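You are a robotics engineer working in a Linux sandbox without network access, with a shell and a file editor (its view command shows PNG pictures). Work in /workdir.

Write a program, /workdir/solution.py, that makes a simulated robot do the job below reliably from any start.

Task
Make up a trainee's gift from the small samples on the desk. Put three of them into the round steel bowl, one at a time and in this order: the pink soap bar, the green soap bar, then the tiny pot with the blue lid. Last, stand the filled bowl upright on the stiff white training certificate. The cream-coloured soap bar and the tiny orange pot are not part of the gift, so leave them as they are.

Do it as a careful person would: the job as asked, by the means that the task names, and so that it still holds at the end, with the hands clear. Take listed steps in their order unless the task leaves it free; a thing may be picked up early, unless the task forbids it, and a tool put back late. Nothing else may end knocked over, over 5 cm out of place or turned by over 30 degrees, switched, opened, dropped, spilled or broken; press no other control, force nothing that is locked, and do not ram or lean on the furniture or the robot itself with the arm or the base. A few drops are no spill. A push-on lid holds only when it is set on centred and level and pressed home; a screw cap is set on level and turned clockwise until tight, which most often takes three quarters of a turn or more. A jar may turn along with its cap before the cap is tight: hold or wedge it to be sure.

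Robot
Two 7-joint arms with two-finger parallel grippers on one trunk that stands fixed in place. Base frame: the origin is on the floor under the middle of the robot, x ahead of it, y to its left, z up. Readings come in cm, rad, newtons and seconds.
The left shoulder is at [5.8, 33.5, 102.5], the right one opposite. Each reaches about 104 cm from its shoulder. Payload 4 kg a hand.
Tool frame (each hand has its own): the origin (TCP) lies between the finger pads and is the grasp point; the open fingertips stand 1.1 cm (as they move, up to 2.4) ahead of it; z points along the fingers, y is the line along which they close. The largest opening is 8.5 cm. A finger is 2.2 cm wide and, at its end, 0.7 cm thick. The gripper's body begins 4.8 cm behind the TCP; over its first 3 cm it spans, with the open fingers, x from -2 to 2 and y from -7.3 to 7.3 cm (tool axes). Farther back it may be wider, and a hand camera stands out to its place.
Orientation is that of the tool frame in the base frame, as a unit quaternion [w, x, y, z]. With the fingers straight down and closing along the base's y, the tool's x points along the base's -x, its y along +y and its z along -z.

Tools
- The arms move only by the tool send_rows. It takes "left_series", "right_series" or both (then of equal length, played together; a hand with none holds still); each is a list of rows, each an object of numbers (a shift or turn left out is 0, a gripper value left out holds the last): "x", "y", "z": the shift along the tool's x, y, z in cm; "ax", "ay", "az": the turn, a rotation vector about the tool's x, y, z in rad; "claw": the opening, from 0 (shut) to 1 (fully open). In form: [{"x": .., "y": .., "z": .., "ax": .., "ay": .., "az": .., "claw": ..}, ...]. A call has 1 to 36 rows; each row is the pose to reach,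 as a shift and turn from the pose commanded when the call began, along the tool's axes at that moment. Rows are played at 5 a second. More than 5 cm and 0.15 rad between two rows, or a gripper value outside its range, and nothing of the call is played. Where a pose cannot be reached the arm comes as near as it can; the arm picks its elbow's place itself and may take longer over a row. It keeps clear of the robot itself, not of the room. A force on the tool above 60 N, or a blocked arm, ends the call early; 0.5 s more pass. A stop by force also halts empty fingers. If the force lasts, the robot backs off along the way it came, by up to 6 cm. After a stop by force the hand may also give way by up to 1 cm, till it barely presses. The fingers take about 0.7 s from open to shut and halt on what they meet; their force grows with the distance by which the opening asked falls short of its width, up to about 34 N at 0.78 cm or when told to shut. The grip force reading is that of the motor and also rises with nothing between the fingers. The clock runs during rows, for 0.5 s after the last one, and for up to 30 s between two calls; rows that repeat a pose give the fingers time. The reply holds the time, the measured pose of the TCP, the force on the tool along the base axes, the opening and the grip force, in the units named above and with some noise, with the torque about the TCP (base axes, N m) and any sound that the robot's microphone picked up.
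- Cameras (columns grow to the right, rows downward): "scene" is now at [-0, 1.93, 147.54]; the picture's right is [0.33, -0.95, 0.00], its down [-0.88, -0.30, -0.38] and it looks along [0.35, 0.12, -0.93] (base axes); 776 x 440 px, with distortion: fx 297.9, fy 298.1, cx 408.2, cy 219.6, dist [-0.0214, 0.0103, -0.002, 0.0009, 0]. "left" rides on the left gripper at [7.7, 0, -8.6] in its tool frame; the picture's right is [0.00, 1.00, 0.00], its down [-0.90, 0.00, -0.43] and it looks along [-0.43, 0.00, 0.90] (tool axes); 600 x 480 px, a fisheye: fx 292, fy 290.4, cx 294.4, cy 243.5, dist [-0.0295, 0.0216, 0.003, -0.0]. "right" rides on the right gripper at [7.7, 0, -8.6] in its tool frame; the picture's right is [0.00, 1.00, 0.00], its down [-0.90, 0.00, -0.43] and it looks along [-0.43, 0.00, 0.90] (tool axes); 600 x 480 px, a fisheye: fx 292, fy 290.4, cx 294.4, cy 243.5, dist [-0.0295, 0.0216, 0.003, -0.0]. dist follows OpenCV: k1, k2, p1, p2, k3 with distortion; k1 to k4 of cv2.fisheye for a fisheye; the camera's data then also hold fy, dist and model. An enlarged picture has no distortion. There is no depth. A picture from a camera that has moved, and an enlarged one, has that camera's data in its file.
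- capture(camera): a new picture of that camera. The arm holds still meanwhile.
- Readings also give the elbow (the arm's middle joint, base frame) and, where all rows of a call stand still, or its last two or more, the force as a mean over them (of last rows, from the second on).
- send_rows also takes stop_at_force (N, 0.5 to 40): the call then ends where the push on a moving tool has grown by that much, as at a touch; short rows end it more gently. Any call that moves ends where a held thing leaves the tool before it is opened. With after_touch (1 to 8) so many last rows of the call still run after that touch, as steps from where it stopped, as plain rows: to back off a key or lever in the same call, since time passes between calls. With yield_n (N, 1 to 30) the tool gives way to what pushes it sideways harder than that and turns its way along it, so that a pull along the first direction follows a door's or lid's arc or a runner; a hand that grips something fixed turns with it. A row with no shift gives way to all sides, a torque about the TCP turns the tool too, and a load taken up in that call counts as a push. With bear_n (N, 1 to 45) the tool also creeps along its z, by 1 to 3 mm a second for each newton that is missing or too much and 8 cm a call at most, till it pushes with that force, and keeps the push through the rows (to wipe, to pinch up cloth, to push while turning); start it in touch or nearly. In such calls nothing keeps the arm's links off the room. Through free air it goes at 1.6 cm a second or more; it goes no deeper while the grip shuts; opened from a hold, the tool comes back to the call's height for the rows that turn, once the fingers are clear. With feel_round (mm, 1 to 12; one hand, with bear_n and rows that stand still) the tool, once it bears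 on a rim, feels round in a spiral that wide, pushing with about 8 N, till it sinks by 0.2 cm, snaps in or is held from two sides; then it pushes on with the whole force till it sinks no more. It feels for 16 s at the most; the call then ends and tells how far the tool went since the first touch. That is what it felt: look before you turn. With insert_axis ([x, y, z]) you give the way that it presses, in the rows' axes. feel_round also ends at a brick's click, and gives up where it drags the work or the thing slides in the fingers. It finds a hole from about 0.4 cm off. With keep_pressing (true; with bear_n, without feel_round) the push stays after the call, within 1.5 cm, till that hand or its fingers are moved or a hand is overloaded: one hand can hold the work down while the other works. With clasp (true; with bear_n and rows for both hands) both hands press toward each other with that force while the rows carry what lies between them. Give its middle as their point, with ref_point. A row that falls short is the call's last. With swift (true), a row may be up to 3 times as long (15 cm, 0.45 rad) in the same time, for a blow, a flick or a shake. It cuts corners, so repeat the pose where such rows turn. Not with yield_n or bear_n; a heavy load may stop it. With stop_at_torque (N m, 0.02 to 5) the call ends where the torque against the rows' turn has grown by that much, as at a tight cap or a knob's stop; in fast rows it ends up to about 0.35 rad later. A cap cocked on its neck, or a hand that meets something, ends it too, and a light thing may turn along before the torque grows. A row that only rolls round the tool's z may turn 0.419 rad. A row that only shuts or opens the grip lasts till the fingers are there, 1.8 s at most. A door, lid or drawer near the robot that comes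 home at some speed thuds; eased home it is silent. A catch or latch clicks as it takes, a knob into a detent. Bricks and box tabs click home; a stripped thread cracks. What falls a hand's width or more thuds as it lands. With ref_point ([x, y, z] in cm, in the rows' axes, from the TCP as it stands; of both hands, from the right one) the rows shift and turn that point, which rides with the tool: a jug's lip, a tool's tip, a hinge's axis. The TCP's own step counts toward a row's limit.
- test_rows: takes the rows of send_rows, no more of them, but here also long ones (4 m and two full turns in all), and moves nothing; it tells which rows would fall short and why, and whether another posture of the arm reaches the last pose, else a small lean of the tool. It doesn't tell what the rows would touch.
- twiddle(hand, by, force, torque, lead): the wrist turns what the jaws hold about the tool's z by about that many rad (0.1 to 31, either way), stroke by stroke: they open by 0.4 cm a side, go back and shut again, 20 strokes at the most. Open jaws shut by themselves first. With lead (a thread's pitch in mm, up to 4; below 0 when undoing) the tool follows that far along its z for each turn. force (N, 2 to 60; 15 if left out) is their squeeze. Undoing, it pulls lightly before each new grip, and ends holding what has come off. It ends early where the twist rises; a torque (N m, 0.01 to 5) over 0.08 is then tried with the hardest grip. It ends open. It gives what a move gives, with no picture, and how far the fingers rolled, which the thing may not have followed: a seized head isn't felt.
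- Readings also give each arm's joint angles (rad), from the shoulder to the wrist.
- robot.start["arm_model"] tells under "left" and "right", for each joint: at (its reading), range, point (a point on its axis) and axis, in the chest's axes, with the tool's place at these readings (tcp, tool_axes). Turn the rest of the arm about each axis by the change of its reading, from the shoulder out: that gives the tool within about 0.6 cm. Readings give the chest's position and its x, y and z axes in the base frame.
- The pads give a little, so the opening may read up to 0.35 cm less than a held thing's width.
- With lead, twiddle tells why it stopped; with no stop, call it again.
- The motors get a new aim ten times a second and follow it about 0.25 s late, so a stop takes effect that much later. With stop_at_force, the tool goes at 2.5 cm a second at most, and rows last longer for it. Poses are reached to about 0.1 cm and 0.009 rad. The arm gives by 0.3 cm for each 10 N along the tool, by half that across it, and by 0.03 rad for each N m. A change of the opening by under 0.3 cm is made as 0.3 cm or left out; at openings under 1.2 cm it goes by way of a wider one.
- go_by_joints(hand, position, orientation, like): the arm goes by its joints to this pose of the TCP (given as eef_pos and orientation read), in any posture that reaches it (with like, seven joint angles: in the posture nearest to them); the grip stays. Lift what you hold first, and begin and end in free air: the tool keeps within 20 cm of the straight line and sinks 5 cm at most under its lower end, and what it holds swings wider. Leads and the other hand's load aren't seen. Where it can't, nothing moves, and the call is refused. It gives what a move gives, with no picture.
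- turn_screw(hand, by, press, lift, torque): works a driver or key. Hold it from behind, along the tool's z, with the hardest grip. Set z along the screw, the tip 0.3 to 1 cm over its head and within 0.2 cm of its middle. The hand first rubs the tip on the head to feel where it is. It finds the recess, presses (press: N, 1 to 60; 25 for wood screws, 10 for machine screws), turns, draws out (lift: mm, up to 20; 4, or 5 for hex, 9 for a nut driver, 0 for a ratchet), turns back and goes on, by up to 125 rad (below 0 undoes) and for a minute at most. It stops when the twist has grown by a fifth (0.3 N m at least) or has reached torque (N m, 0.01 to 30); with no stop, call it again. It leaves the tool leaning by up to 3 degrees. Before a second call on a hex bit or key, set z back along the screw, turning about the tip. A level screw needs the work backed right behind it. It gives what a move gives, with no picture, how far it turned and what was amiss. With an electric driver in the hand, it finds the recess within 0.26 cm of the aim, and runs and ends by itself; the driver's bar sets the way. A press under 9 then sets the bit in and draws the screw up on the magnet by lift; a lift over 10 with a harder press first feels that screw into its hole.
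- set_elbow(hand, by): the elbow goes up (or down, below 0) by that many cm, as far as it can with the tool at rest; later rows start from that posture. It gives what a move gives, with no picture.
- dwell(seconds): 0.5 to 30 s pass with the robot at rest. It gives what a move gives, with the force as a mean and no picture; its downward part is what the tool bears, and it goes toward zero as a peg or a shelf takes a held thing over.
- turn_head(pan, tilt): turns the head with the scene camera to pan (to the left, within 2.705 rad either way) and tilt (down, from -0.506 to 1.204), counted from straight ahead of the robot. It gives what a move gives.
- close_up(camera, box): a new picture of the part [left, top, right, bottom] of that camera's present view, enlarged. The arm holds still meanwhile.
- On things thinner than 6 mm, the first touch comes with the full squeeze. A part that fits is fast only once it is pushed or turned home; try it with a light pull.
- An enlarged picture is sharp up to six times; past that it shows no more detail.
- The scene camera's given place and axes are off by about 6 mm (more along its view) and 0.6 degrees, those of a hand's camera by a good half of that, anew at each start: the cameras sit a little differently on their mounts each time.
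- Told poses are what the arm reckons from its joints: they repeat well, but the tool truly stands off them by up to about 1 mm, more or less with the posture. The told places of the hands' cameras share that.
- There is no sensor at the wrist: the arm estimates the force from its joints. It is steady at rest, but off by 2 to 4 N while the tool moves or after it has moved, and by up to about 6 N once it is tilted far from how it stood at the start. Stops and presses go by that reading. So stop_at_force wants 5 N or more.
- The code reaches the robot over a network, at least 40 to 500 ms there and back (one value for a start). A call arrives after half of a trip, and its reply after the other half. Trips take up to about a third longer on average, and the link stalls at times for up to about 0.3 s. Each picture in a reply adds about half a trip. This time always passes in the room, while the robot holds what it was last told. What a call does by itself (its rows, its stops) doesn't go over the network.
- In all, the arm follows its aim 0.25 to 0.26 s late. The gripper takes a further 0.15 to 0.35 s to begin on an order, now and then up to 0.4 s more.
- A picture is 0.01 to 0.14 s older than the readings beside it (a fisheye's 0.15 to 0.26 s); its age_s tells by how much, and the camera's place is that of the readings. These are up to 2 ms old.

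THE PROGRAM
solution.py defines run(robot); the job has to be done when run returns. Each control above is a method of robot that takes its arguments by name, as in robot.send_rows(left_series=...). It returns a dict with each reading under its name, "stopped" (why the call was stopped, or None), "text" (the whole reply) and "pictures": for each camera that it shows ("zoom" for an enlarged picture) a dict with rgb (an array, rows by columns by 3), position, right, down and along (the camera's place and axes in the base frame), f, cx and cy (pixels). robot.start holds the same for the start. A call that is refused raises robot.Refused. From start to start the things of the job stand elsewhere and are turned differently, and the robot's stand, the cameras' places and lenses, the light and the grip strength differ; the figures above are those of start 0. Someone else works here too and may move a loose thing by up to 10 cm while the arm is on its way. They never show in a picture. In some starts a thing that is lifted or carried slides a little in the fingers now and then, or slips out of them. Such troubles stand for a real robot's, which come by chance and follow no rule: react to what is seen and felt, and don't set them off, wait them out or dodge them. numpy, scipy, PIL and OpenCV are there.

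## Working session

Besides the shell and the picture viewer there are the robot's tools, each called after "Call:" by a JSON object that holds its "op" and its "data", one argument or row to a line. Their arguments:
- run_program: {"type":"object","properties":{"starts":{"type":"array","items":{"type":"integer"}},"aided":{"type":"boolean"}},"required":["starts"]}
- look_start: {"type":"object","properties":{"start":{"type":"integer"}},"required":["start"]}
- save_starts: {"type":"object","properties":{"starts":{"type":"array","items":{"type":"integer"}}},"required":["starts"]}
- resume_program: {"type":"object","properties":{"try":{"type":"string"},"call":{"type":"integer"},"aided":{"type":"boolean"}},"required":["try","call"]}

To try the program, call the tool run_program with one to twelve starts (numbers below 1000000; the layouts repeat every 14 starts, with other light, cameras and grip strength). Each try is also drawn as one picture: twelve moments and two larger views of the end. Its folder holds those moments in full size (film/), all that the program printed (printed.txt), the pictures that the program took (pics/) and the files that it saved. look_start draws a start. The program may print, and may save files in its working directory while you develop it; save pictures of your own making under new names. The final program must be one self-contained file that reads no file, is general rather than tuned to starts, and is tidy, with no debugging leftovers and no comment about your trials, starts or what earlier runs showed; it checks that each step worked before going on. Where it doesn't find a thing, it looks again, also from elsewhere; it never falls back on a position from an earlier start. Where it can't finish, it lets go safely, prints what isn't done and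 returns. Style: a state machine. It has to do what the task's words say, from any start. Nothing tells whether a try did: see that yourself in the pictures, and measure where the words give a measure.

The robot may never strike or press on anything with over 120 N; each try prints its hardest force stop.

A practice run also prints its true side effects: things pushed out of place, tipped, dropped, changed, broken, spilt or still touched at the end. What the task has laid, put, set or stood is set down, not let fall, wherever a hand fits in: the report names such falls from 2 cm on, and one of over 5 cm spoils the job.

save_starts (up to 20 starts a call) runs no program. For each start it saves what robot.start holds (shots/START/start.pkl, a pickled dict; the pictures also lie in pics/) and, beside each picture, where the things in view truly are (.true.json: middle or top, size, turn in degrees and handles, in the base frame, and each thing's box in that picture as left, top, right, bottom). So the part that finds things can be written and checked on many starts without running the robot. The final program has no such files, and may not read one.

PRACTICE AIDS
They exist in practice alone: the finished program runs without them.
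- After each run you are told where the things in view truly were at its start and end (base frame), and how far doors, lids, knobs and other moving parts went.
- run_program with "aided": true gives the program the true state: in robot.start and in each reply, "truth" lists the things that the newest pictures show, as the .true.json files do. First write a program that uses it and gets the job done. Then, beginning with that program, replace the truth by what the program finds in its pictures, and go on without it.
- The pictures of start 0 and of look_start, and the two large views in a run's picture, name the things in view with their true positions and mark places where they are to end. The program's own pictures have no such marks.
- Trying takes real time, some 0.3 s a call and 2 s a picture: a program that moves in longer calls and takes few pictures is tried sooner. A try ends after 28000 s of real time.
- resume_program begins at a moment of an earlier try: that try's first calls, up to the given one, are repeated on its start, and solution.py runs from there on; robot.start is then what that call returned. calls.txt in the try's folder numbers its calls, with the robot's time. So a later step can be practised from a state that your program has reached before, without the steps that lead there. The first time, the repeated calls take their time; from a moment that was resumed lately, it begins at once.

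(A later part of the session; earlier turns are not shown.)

View /workdir/m_scene0.png

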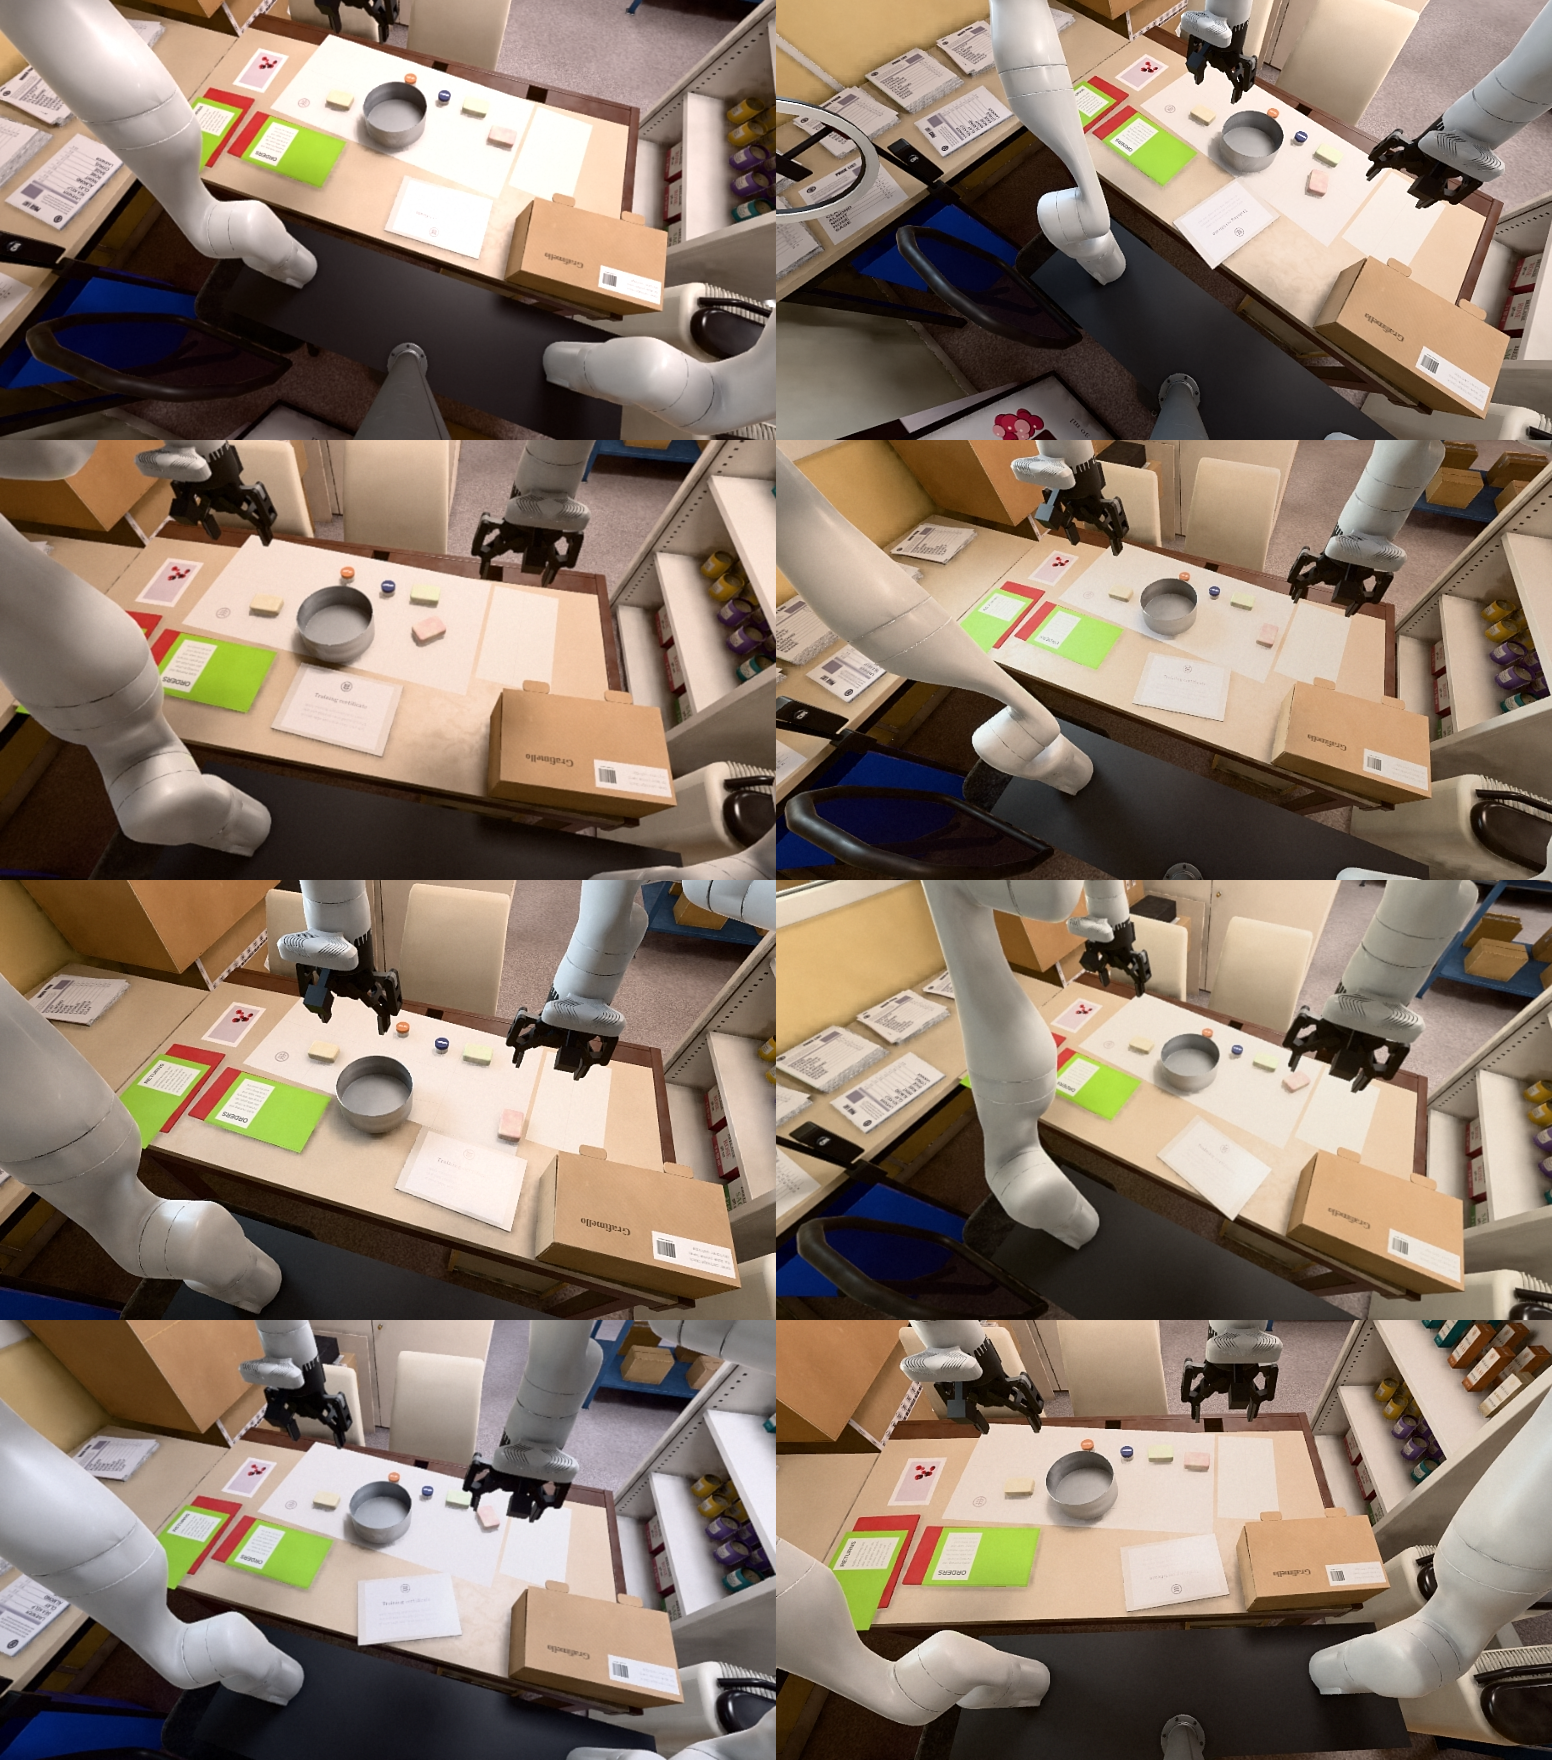

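View /workdir/m_scene1.png

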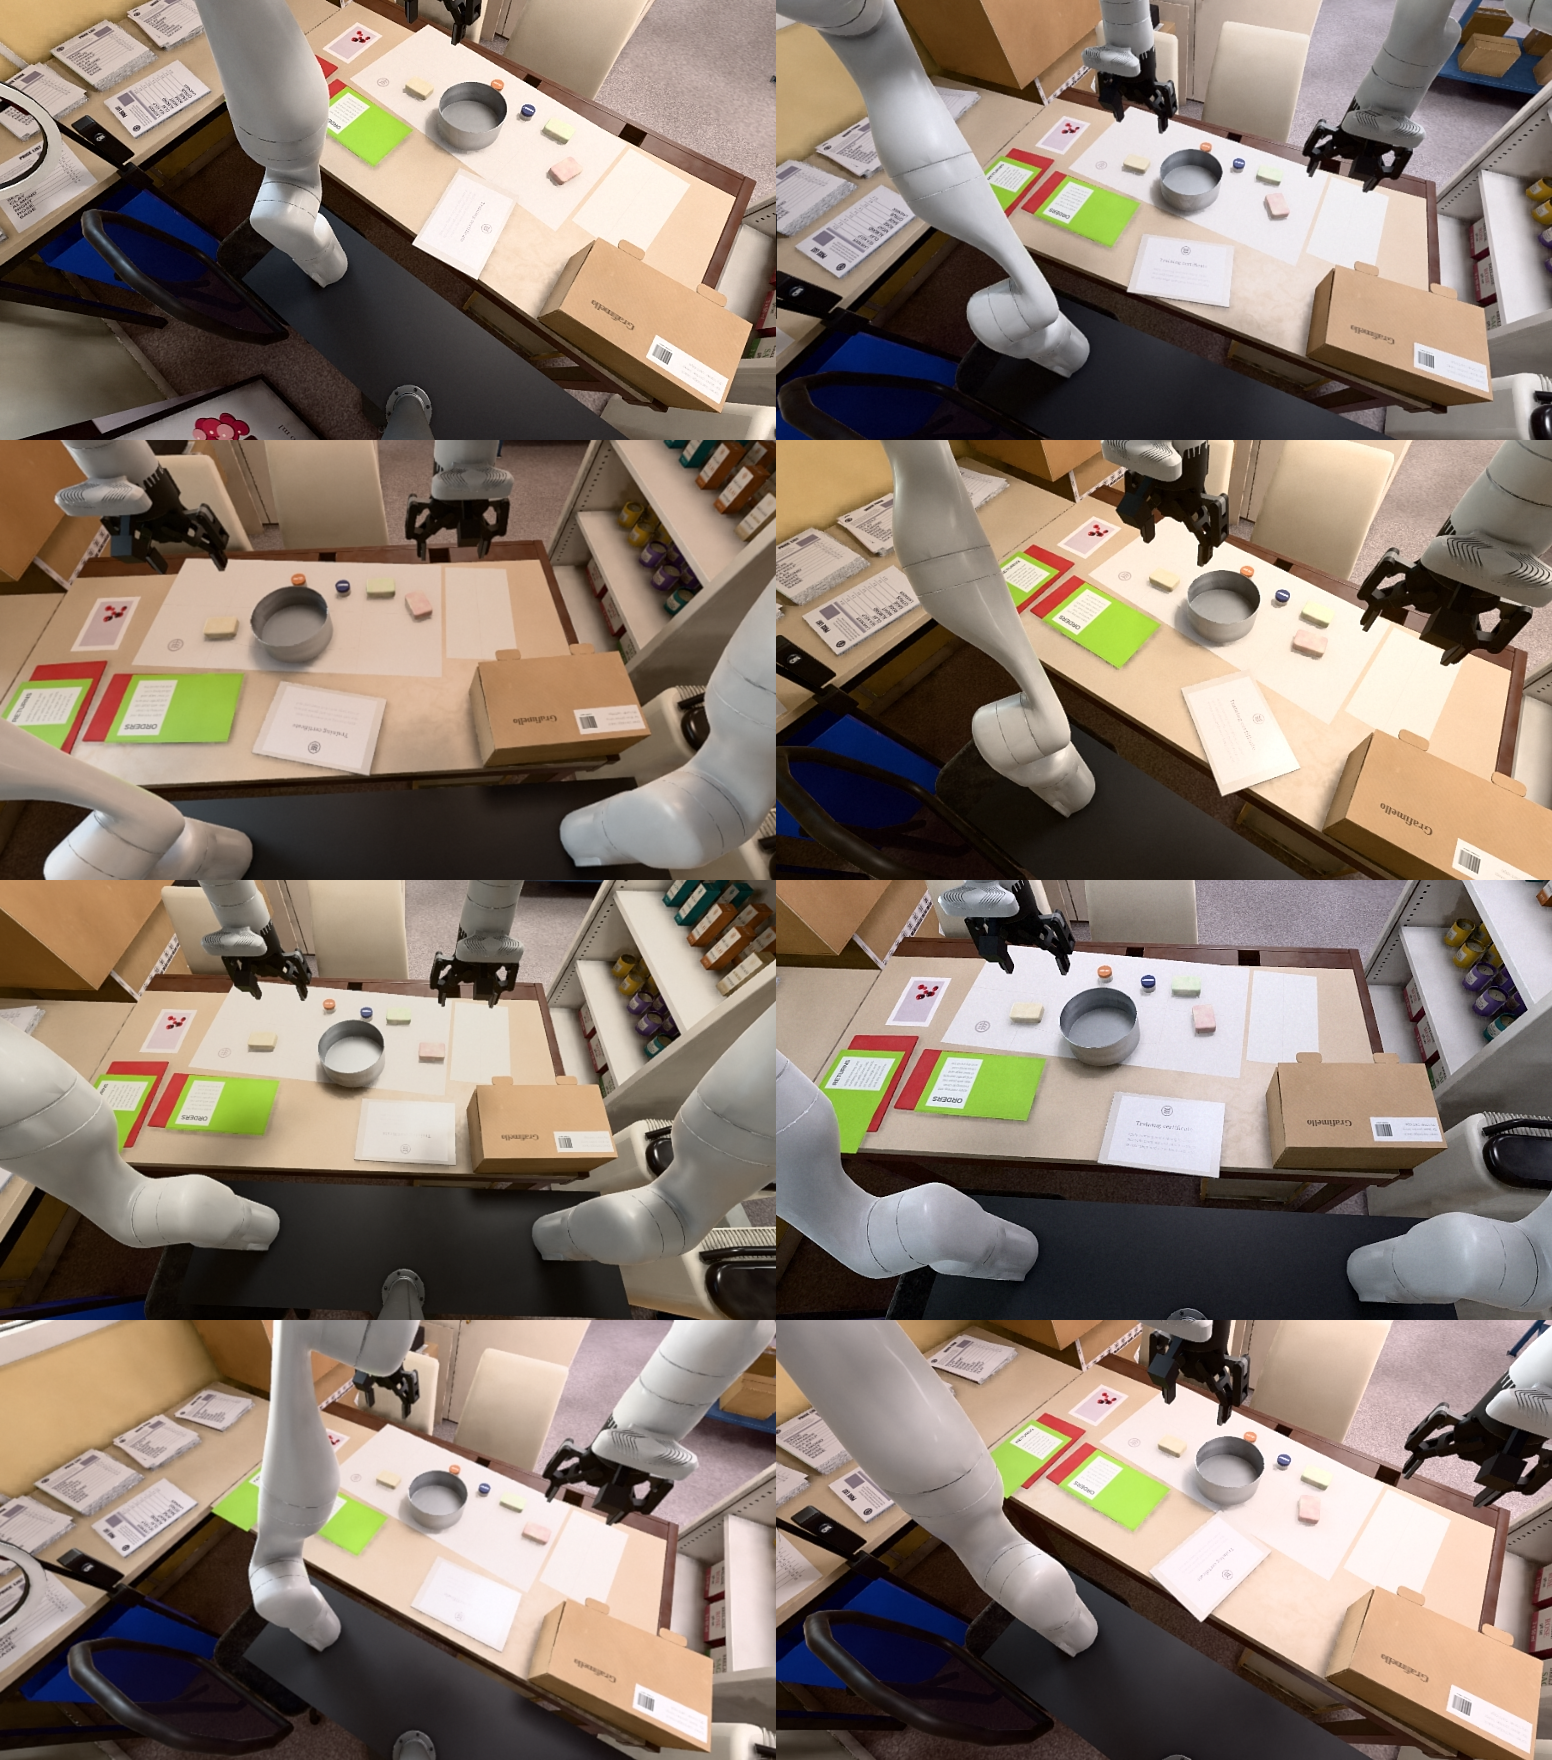

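View /workdir/m_left0.png

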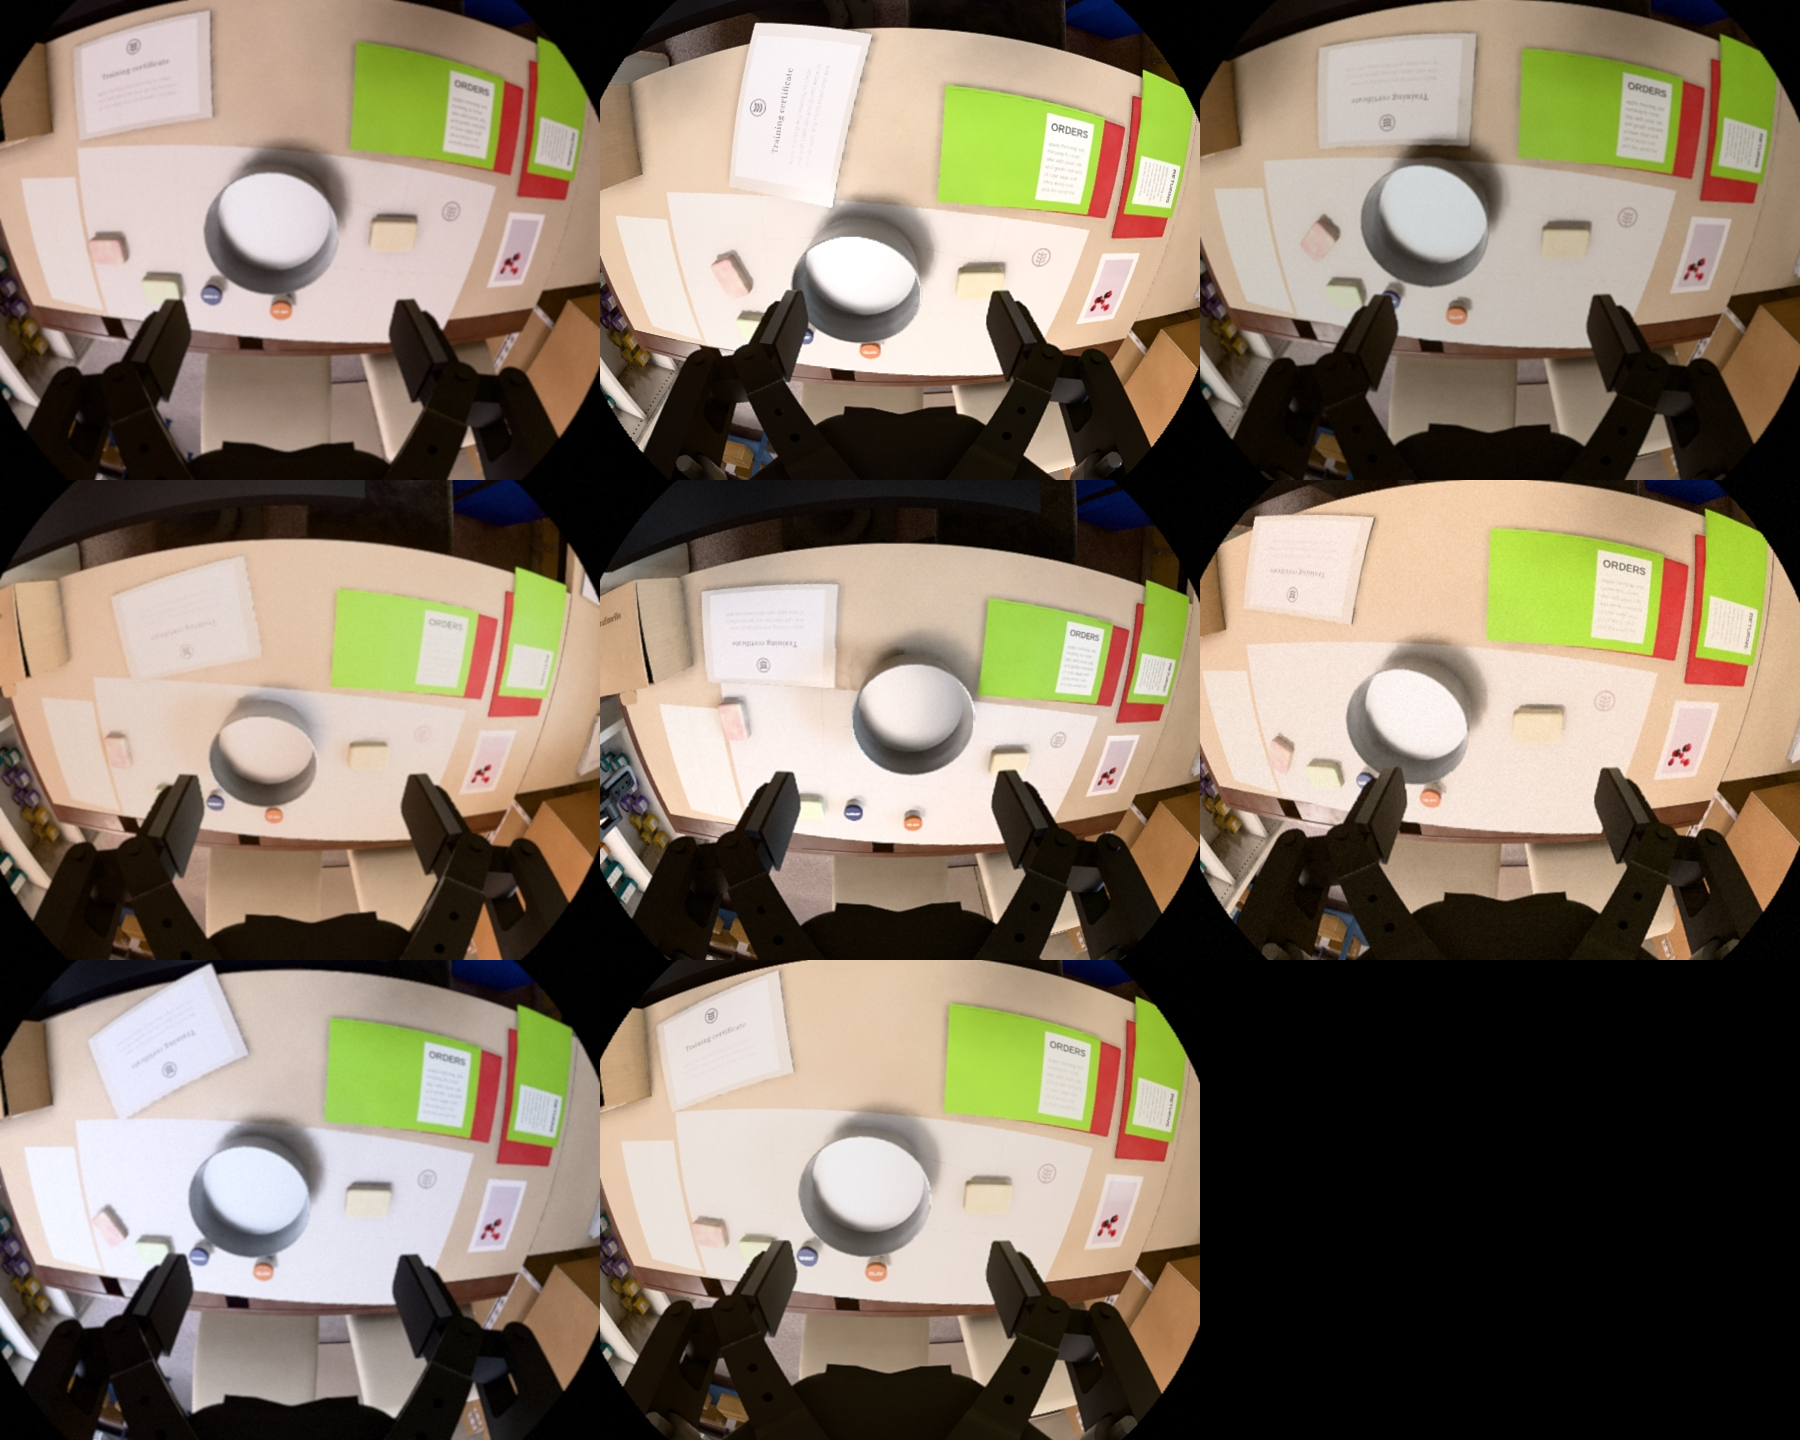

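View /workdir/m_left1.png

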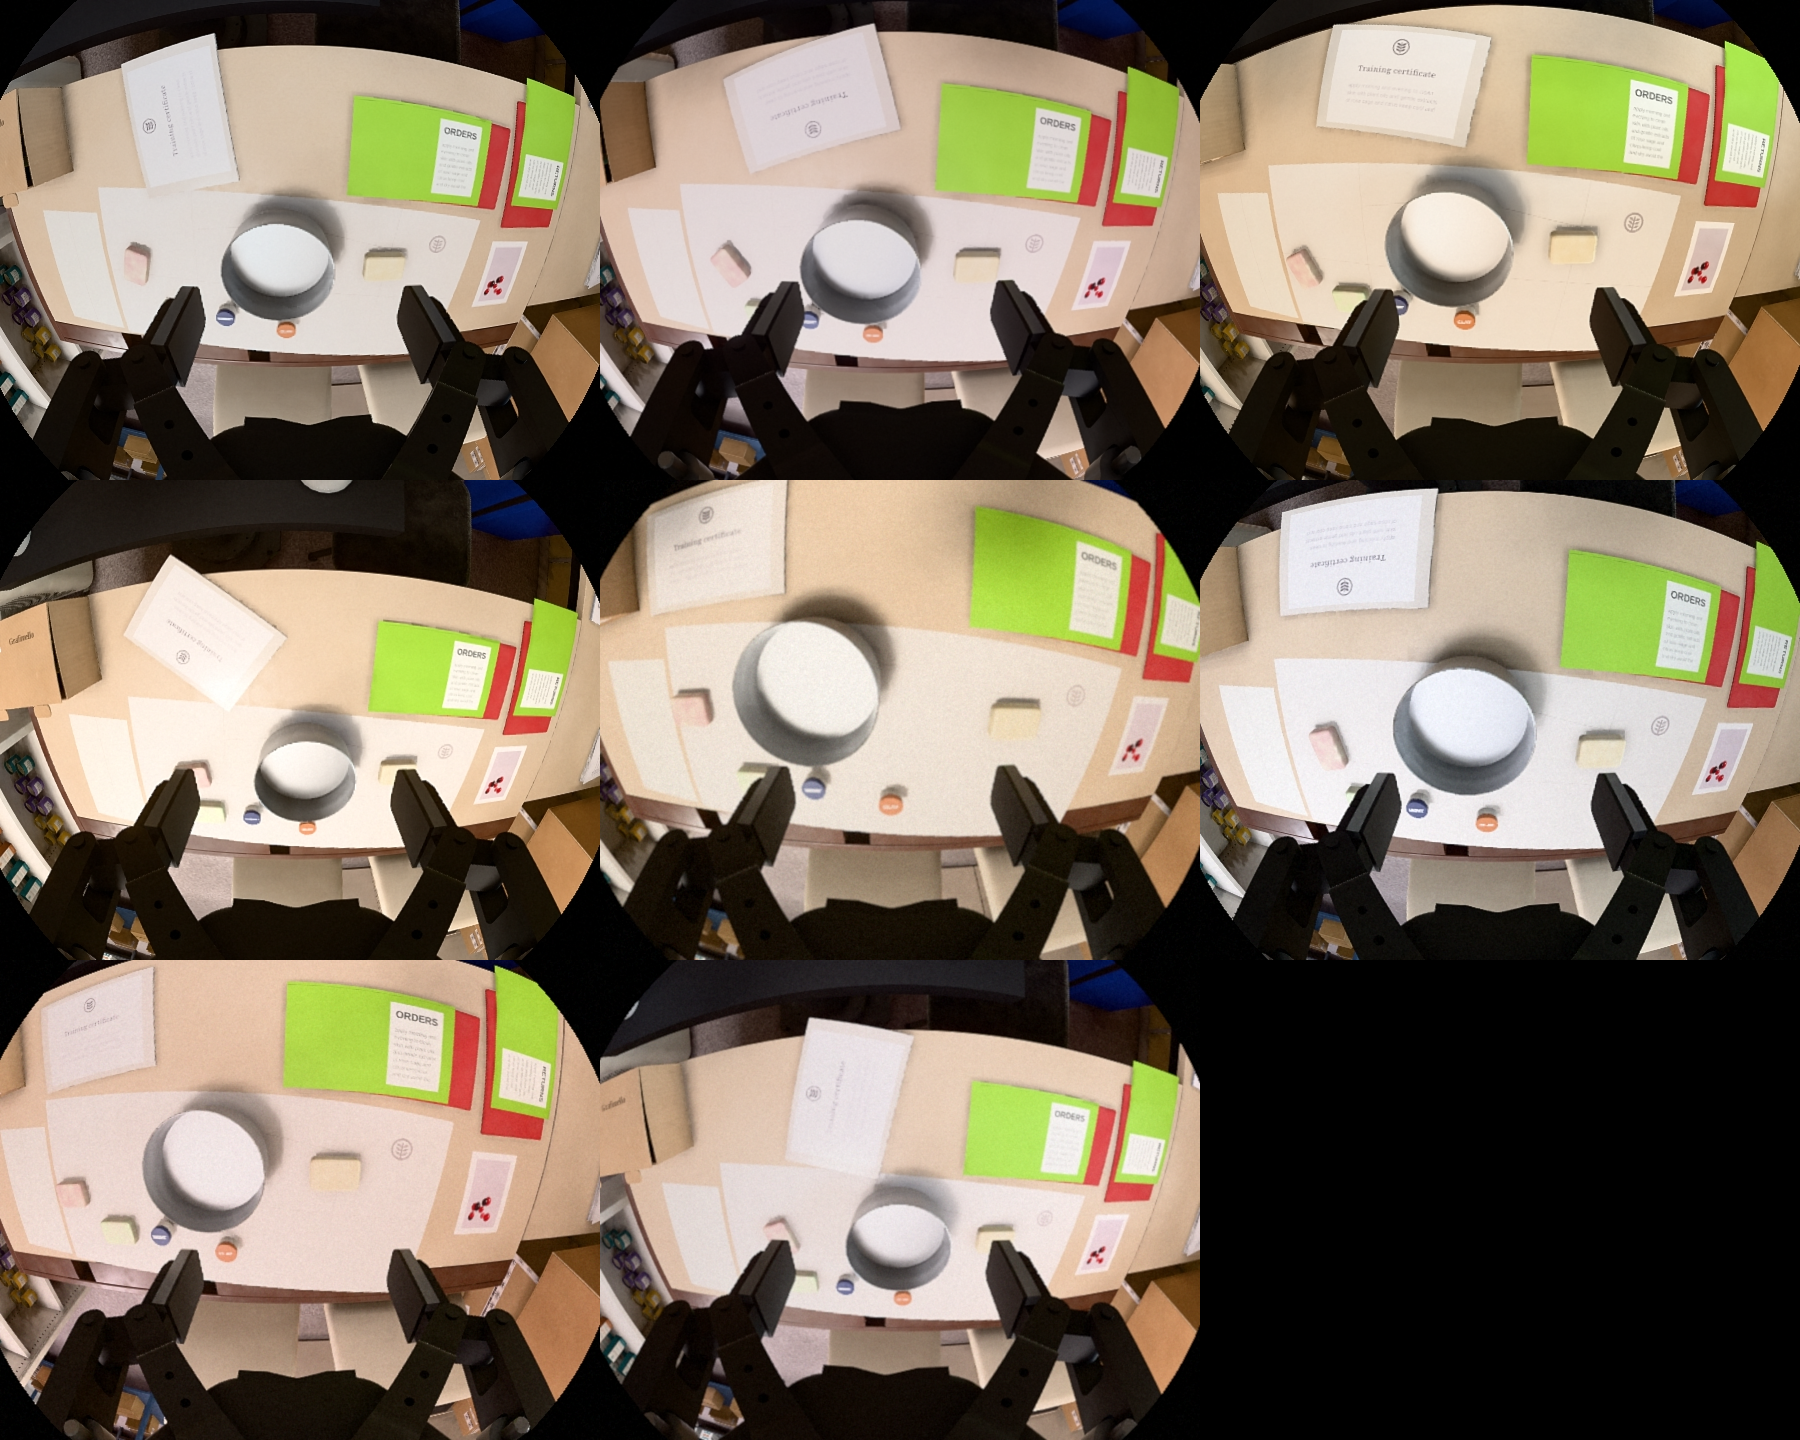

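```bash
mkdir -p /workdir/dev; cd /workdir; cat > dev/base.py <<'EOF'
import numpy as np, cv2, pickle, time
from scipy.spatial.transform import Rotation as Rot

def down(yaw, lean_y=0.0, lean_x=0.0):
    """tool x along heading yaw, fingers down"""
    c, s = np.cos(yaw), np.sin(yaw)
    R = np.array([[c, s, 0], [s, -c, 0], [0, 0, -1.0]])
    return R @ Rot.from_rotvec([0, lean_y, 0]).as_matrix() @ Rot.from_rotvec([lean_x, 0, 0]).as_matrix()

class Arm:
    def __init__(s, robot):
        s.robot = robot; s.r = robot.start; s.n = 0
    def pose(s, h='left'):
        w, x, y, z = s.r[h + '_orientation']
        return np.array(s.r[h + '_eef_pos']), Rot.from_quat([x, y, z, w]).as_matrix()
    def go(s, p, R=None, h='left', claw=None, step=3.0, turn=0.13, hold=0, **kw):
        p0, R0 = s.pose(h)
        if R is None: R = R0
        d = R0.T @ (np.array(p, float) - p0); w = Rot.from_matrix(R0.T @ R).as_rotvec()
        n = int(max(1, np.ceil(np.linalg.norm(d) / step), np.ceil(np.linalg.norm(w) / turn)))
        rows = []
        for i in list(range(1, n + 1)) + [n] * hold:
            f = i / n
            row = dict(zip(('x', 'y', 'z', 'ax', 'ay', 'az'), map(float, np.r_[d * f, w * f])))
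            if claw is not None: row['claw'] = claw
            rows.append(row)
        s.r = s.robot.send_rows(**{h + '_series': rows}, **kw)
        s.show('go', h)
        return s.r
    def claw(s, c, n=4, h='left'):
        s.r = s.robot.send_rows(**{h + '_series': [{'claw': c}] * n}); s.show('claw', h)
    def show(s, tag, h='left'):
        r = s.r
        print(tag, 't=%.1f' % r['time'], r[h + '_eef_pos'], 'F', r[h + '_contact_force'], 'T', r[h + '_ft_torque'], 'w', r[h + '_grip_width'], r[h + '_gripper_force'], 'q', r[h + '_joint angles'], r['stopped'], list(r.get('pictures', {})))
    def snap(s, cam='left', tag=''):
        r = s.robot.capture(camera=cam)
        s.n += 1
        pickle.dump(dict(r), open('snap%02d_%s.pkl' % (s.n, tag), 'wb'))
        return r
EOF
cat dev/base.py > solution.py; cat >> solution.py <<'EOF'

def run(robot):
    a = Arm(robot)
    print(robot.start.keys())
    a.go([42, -42, 112], h='right')
    print(a.r['text']); print(a.r.keys())
    a.go([55, 20, 108], down(np.pi / 2))
    r = a.snap(tag='side'); print(r['text']); print(r.keys())
    a.go([48, 20, 108], down(0))
    a.snap(tag='out')
    a.go([47.3, 25, 92], down(0))
    a.snap(tag='bowl')
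    r = robot.close_up(camera='left', box=[150, 0, 450, 240]); print(r['text']); print({k: (v if k != 'rgb' else v.shape) for k, v in r['pictures']['zoom'].items()})
    a.go([68, 14, 90], down(0, 0.2))
    a.snap(tag='pot')
    a.go([60, -6, 86], down(np.pi / 2))
    a.snap(tag='pink')
    r = robot.close_up(camera='scene', box=[340, 50, 560, 170]); print(r['text'])
    r = robot.test_rows(left_series=[{'x': 10, 'y': 25}]); print(r['text']); print(r.keys())
    a.go([55, 25, 95], down(np.pi / 2), claw=0)
    a.go([55, 25, 80], down(np.pi / 2))
    r = robot.close_up(camera='scene', box=[340, 20, 500, 170])
    a.go([55, 25, 76], down(np.pi / 2), step=0.3, stop_at_force=6)
    print(a.r['text'])
    a.snap(tag='floor')
    a.go([55, 25, 95], down(np.pi / 2))
    a.go([45, 5, 90], down(np.pi / 2))
    a.go([45, 5, 80], down(np.pi / 2))
    a.go([45, 5, 76], down(np.pi / 2), step=0.3, stop_at_force=6)
    a.go([45, 5, 95], down(np.pi / 2))
EOF
```

```text
(no output)
```

Call:
{"op": "run_program", "data": {
  "starts": [0],
  "aided": true
}}

```text
start 0: the program crashed; ended at 12 s after 18 calls; force stops 0; side effects: none; picture: runs/002_start0/film.png
truly, at the start (base frame, cm): unstamped soap bar middle [60.0, -6.0, 76.2], turned 90.0 degrees; steel wash bowl middle [55.0, 25.0, 78.8], turned 90.0 degrees; unstamped soap bar middle [68.0, 4.0, 76.2], turned 90.0 degrees; sample pot middle [68.0, 14.0, 76.4], turned 90.0 degrees; certificate holder middle [30.8, 3.9, 75.2], turned 91.0 degrees; toner box lid middle [29.2, -29.8, 87.2], turned to 4.6 degrees (shut 0.0, open 130.0); large white wrapping sheet middle [62.2, 25.5, 75.0], its own corners [[76.6, -13.0, 75.0], [83.6, 60.6, 75.0], [47.8, 64.1, 75.1], [40.7, -9.6, 75.0]], 100%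 lying open; unstamped soap bar middle [57.0, 44.0, 76.2], turned 90.0 degrees; sample pot middle [71.0, 26.0, 76.4], turned 90.0 degrees; green folder middle [36.2, 49.5, 75.5], its own corners [[43.9, 36.2, 75.3], [44.8, 62.2, 75.5], [28.4, 62.8, 75.5], [27.5, 36.8, 75.4]], 100% lying open; toner box middle [28.8, -29.8, 80.6], turned 92.0 degrees; new toner cartridge middle [28.8, -29.8, 79.4], turned 92.0 degrees; red board folder middle [36.6, 54.5, 75.2], turned 87.0 degrees
truly, at the end (base frame, cm): unstamped soap bar middle [60.0, -6.0, 76.2], turned 90.0 degrees; steel wash bowl middle [55.0, 25.0, 78.8], turned 90.0 degrees; unstamped soap bar middle [68.0, 4.0, 76.2], turned 90.0 degrees; sample pot middle [68.0, 14.0, 76.4], turned 90.0 degrees; certificate holder middle [30.8, 3.9, 75.2], turned 91.0 degrees; large white wrapping sheet middle [62.2, 25.5, 75.0], its own corners [[76.6, -13.0, 75.0], [83.6, 60.6, 75.0], [47.8, 64.1, 75.1], [40.7, -9.6, 75.0]], 100% lying open; toner box lid middle [29.2, -29.8, 87.2], turned to 4.6 degrees (shut 0.0, open 130.0); sample pot middle [71.0, 26.0, 76.4], turned 90.0 degrees; unstamped soap bar middle [57.0, 44.0, 76.2], turned 90.0 degrees; toner box middle [28.8, -29.8, 80.6], turned 92.0 degrees; new toner cartridge middle [28.8, -29.8, 79.4], turned 92.0 degrees; green folder middle [36.2, 49.5, 75.5], its own corners [[43.9, 36.2, 75.3], [44.8, 62.2, 75.5], [28.4, 62.8, 75.5], [27.5, 36.8, 75.4]], 100% lying open
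truly, parts that move: toner box lid turns from 0 (shut) to 130 (open) degrees: 4.6 at the start, 4.6 to 4.6 on the way, 4.6 at the end
o t=4.5 [51.89, 22.81, 108.39] F [-0.3, 1.3, 0.8] T [-0.23, -0.1, 0.27] w 8.52 0.1 q [-0.368, 1.038, -1.939, 1.232, 1.133, 2.051, 3.06] None []
taken
dict_keys(['stopped', 'text', 'taken', 'truth', 'pictures'])
go t=5.4 [51.8, 22.77, 108.47] F [-0.4, 1.6, 1.3] T [-0.26, -0.12, 0.11] w 8.52 0.1 q [-0.37, 1.038, -1.941, 1.236, 1.129, 2.049, 3.067] None []
go t=6.4 [51.7, 22.73, 108.19] F [-0.2, 0.7, 0.8] T [-0.06, -0.03, 0.01] w 8.52 0.1 q [-0.375, 1.038, -1.943, 1.255, 1.133, 2.04, 3.063] None []
1.29 times; it has an f, cx and cy of its own
{'position': array([ 47.66,  29.14, 116.8 ]), 'right': array([0.8463, 0.5326, 0.0065]), 'down': array([ 0.4774, -0.764 ,  0.434 ]), 'along': array([ 0.2361, -0.3643, -0.9009]), 'f': 377.8, 'cx': 285.4, 'cy': 549.5, 'age_s': 0.202, 'rgb': (600, 600, 3)}
go t=7.5 [51.74, 22.65, 108.11] F [0.9, -0.3, 1.3] T [0.25, 0.3, 0.14] w 8.52 0.1 q [-0.368, 1.051, -1.958, 1.257, 1.147, 2.051, 3.063] None []
go t=8.8 [53.22, 16.68, 103.48] F [0.4, 0.2, 0.1] T [-0.15, 0.06, 0.19] w 8.52 0.0 q [-0.213, 1.175, -1.981, 1.269, 1.286, 2.051, 3.058] None []
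3.51 times; it has an f, cx and cy of its own
left hand would fall short: row 1 (row 1: joint 6, 7 at its end (1 is at the shoulder); short by 26.7 cm and 0.0 rad; another posture of the arm reaches the last pose)
dict_keys(['stopped', 'text', 'left hand would fall short', 'truth', 'pictures'])
go t=10.8 [53.15, 16.92, 103.25] F [0.0, 0.2, -0.5] T [-0.01, -0.1, 0.12] w 0.0 26.9 q [-0.225, 1.18, -1.984, 1.285, 1.285, 2.044, 3.063] None []
go t=11.6 [53.09, 17.45, 101.5] F [0.3, -1.1, 0.3] T [0.16, 0.02, 0.23] w 0.0 26.7 q [-0.237, 1.232, -2.018, 1.337, 1.321, 2.053, 3.063] None []
Traceback (most recent call last):
  File "solution.py", line 62, in run
    a.go([55, 25, 76], down(np.pi / 2), step=0.3, stop_at_force=6)
    ~~~~^^^^^^^^^^^^^^^^^^^^^^^^^^^^^^^^^^^^^^^^^^^^^^^^^^^^^^^^^^
  File "solution.py", line 27, in go
    s.r = s.robot.send_rows(**{h + '_series': rows}, **kw)
          ~~~~~~~~~~~~~~~~~^^^^^^^^^^^^^^^^^^^^^^^^^^^^^^^
Refused: the rows must be a list of 1 to 36 entries
```

```bash
cd /workdir; head -40 runs/002_start0/printed.txt; ls -R runs/002_start0; cat runs/002_start0/calls.txt | cut -c1-200
```

```text
dict_keys(['stopped', 'text', 'time', 'left_eef_pos', 'left_orientation', 'left_contact_force', 'left_ft_torque', 'left_grip_width', 'left_gripper_force', 'left_joint angles', 'left_elbow', 'right_eef_pos', 'right_orientation', 'right_contact_force', 'right_ft_torque', 'right_grip_width', 'right_gripper_force', 'right_joint angles', 'right_elbow', 'chest position', 'chest axes', 'head pan, tilt', 'truth', 'pictures', 'arm_model'])
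go t=2.0 [41.96, -41.97, 112.02] F [0.0, -0.2, 0.6] T [0.1, 0.05, 0.24] w 8.52 0.0 q [0.164, 0.133, 0.485, 1.491, -0.061, 1.532, -2.817] None []
time: 2.0
left_eef_pos: [46.71, 27.71, 109.38]
left_orientation: [0.0, -0.001, 1.0, 0.001]
left_contact_force: [-0.5, 1.1, 0.7]
left_ft_torque: [-0.11, -0.07, 0.22]
left_grip_width: 8.52
left_gripper_force: 0.1
left_joint angles: [-0.387, 0.309, -0.719, 1.415, 0.204, 1.492, 2.813]
left_elbow: [17.2, 38.29, 142.71]
right_eef_pos: [41.96, -41.97, 112.02]
right_orientation: [0.001, -0.002, 1.0, -0.001]
right_contact_force: [0.0, -0.2, 0.6]
right_ft_torque: [0.1, 0.05, 0.24]
right_grip_width: 8.52
right_gripper_force: 0.0
right_joint angles: [0.164, 0.133, 0.485, 1.491, -0.061, 1.532, -2.817]
right_elbow: [11.92, -32.6, 144.1]
right joints allow a turn about the tool's z of: [0.175, -5.934]
chest position: [0.01, 0.0, 102.46]
chest axes: [[1.0, 0.0, 0.0], [0.0, 1.0, 0.0], [0.0, 0.0, 1.0]]
head pan, tilt: [0.332, 1.185]
dict_keys(['stopped', 'text', 'time', 'left_eef_pos', 'left_orientation', 'left_contact_force', 'left_ft_torque', 'left_grip_width', 'left_gripper_force', 'left_joint angles', 'left_elbow', 'right_eef_pos', 'right_orientation', 'right_contact_force', 'right_ft_torque', 'right_grip_width', 'right_gripper_force', 'right_joint angles', 'right_elbow', "right joints allow a turn about the tool's z of", 'chest position', 'chest axes', 'head pan, tilt', 'truth', 'pictures'])
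go t=4.5 [51.89, 22.81, 108.39] F [-0.3, 1.3, 0.8] T [-0.23, -0.1, 0.27] w 8.52 0.1 q [-0.368, 1.038, -1.939, 1.232, 1.133, 2.051, 3.06] None []
taken
dict_keys(['stopped', 'text', 'taken', 'truth', 'pictures'])
go t=5.4 [51.8, 22.77, 108.47] F [-0.4, 1.6, 1.3] T [-0.26, -0.12, 0.11] w 8.52 0.1 q [-0.37, 1.038, -1.941, 1.236, 1.129, 2.049, 3.067] None []
go t=6.4 [51.7, 22.73, 108.19] F [-0.2, 0.7, 0.8] T [-0.06, -0.03, 0.01] w 8.52 0.1 q [-0.375, 1.038, -1.943, 1.255, 1.133, 2.04, 3.063] None []
1.29 times; it has an f, cx and cy of its own
{'position': array([ 47.66,  29.14, 116.8 ]), 'right': array([0.8463, 0.5326, 0.0065]), 'down': array([ 0.4774, -0.764 ,  0.434 ]), 'along': array([ 0.2361, -0.3643, -0.9009]), 'f': 377.8, 'cx': 285.4, 'cy': 549.5, 'age_s': 0.202, 'rgb': (600, 600, 3)}
go t=7.5 [51.74, 22.65, 108.11] F [0.9, -0.3, 1.3] T [0.25, 0.3, 0.14] w 8.52 0.1 q [-0.368, 1.051, -1.958, 1.257, 1.147, 2.051, 3.063] None []
go t=8.8 [53.22, 16.68, 103.48] F [0.4, 0.2, 0.1] T [-0.15, 0.06, 0.19] w 8.52 0.0 q [-0.213, 1.175, -1.981, 1.269, 1.286, 2.051, 3.058] None []
3.51 times; it has an f, cx and cy of its own
left hand would fall short: row 1 (row 1: joint 6, 7 at its end (1 is at the shoulder); short by 26.7 cm and 0.0 rad; another posture of the arm reaches the last pose)
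dict_keys(['stopped', 'text', 'left hand would fall short', 'truth', 'pictures'])
go t=10.8 [53.15, 16.92, 103.25] F [0.0, 0.2, -0.5] T [-0.01, -0.1, 0.12] w 0.0 26.9 q [-0.225, 1.18, -1.984, 1.285, 1.285, 2.044, 3.063] None []
go t=11.6 [53.09, 17.45, 101.5] F [0.3, -1.1, 0.3] T [0.16, 0.02, 0.23] w 0.0 26.7 q [-0.237, 1.232, -2.018, 1.337, 1.321, 2.053, 3.063] None []
Traceback (most recent call last):
runs/002_start0:
calls.txt
film
film.png
pics
printed.txt
snap01_side.pkl
snap02_out.pkl
snap03_bowl.pkl
snap04_pot.pkl
snap05_pink.pkl
solution.py

runs/002_start0/film:
00_0s.png
01_0s.png
02_5s.png
03_5s.png
04_5s.png
05_5s.png
06_11s.png
07_11s.png
08_11s.png
09_11s.png
10_12s.png
11_12s.png

runs/002_start0/pics:
000_left.json
000_left.png
000_right.json
000_right.png
000_scene.json
000_scene.png
003_left.json
003_left.png
006_left.json
006_left.png
008_left.json
008_left.png
009_zoom.json
009_zoom.png
011_left.json
011_left.png
013_left.json
013_left.png
014_zoom.json
014_zoom.png
019_zoom.json
019_zoom.png
1 2.0 s send_rows
2 4.5 s send_rows
3 4.6 s capture
4 5.4 s send_rows
5 5.5 s capture
6 6.4 s send_rows
7 6.5 s capture
8 6.6 s close_up
9 7.5 s send_rows
10 7.6 s capture
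11 8.8 s send_rows
12 8.9 s capture
13 9.1 s close_up
14 9.2 s test_rows
15 10.8 s send_rows
16 11.6 s send_rows
17 11.7 s close_up
```

```bash
cd /workdir; cat > dev/base.py <<'EOF'
import numpy as np, cv2, pickle, time
from scipy.spatial.transform import Rotation as Rot

def down(yaw, lean_y=0.0, lean_x=0.0):
    """tool x along heading yaw, fingers down"""
    c, s = np.cos(yaw), np.sin(yaw)
    R = np.array([[c, s, 0], [s, -c, 0], [0, 0, -1.0]])
    return R @ Rot.from_rotvec([0, lean_y, 0]).as_matrix() @ Rot.from_rotvec([lean_x, 0, 0]).as_matrix()

class Arm:
    def __init__(s, robot):
        s.robot = robot; s.r = robot.start; s.n = 0; s.ang = {'left': np.array([-np.pi, 0, 0]), 'right': np.array([np.pi, 0, 0])}
    def pose(s, h='left'):
        w, x, y, z = s.r[h + '_orientation']
        return np.array(s.r[h + '_eef_pos']), Rot.from_quat([x, y, z, w]).as_matrix()
    def go(s, p, ang=None, h='left', claw=None, step=3.0, turn=0.13, hold=0, **kw):
        p0, R0 = s.pose(h); a0 = s.ang[h]
        a1 = a0 if ang is None else np.r_[ang, 0, 0][:3]
        d = np.array(p, float) - p0
        n = int(max(1, np.ceil(np.linalg.norm(d) / step), np.ceil(np.linalg.norm(a1 - a0) / turn)))
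        fs = [i / n for i in list(range(1, n + 1)) + [n] * hold]
        while fs:
            pc, Rc = s.pose(h)
            rows = []
            for f in fs[:36]:
                v = np.r_[Rc.T @ (p0 + d * f - pc), Rot.from_matrix(Rc.T @ down(*(a0 + (a1 - a0) * f))).as_rotvec()]
                row = dict(zip(('x', 'y', 'z', 'ax', 'ay', 'az'), map(float, v)))
                if claw is not None: row['claw'] = claw
                rows.append(row)
                if np.linalg.norm(v[3:]) > 2.8: break
            fs = fs[len(rows):]
            s.r = s.robot.send_rows(**{h + '_series': rows}, **kw)
            if s.r['stopped']: break
        s.ang[h] = a1
        s.show('go', h)
        return s.r
    def claw(s, c, n=4, h='left'):
        s.r = s.robot.send_rows(**{h + '_series': [{'claw': c}] * n}); s.show('claw', h)
    def show(s, tag, h='left'):
        r = s.r
        print(tag, 't=%.1f' % r['time'], r[h + '_eef_pos'], 'F', r[h + '_contact_force'], 'T', r[h + '_ft_torque'], 'w', r[h + '_grip_width'], r[h + '_gripper_force'], 'q', r[h + '_joint angles'], r['stopped'], [l for l in r['text'].split('\n') if not l.startswith(('left_', 'right_', 'chest', 'head', 'time', 'left joints', 'right joints'))])
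    def snap(s, cam='left', tag=''):
        r = s.robot.capture(camera=cam)
        s.n += 1
        pickle.dump(dict(r), open('snap%02d_%s.pkl' % (s.n, tag), 'wb'))
        for t in r.get('truth', []):
            if any(k in t['name'] for k in ('soap', 'pot', 'bowl')): print('     ', t['name'], t['centre'], t['yaw'], t['tilt'])
        return r
EOF
cat dev/base.py > solution.py; cat >> solution.py <<'EOF'

def run(robot):
    a = Arm(robot)
    H = np.pi / 2
    a.go([42, -42, 112], h='right')
    a.go([55, 20, 108], -H)
    r = a.snap(tag='side'); print(r['truth'])
    a.go([48, 20, 108], 0)
    a.snap(tag='out')
    a.go([47.3, 25, 92], 0)
    a.snap(tag='bowl')
    r = robot.close_up(camera='left', box=[150, 0, 450, 240])
    a.go([68, 14, 86], (0, 0.2))
    a.snap(tag='pot')
    r = robot.close_up(camera='left', box=[230, 150, 370, 290])
    a.go([60, -6, 86], -H)
    a.snap(tag='pink')
    r = robot.close_up(camera='left', box=[200, 120, 400, 320])
    r = robot.close_up(camera='scene', box=[340, 50, 560, 170]); print(r['text'])
    a.go([55, 25, 95], -H, claw=0)
    a.go([55, 25, 80], -H)
    r = robot.close_up(camera='scene', box=[340, 20, 500, 170])
    a.go([55, 25, 76], -H, step=0.3, stop_at_force=6)
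    print(a.r['text'])
    a.snap(tag='floor')
    a.go([55, 25, 95], -H)
    a.go([45, 5, 90], -H)
    a.go([45, 5, 80], -H)
    a.go([45, 5, 76], -H, step=0.3, stop_at_force=6)
    a.go([45, 5, 95], -H)
EOF
```

```text
(no output)
```

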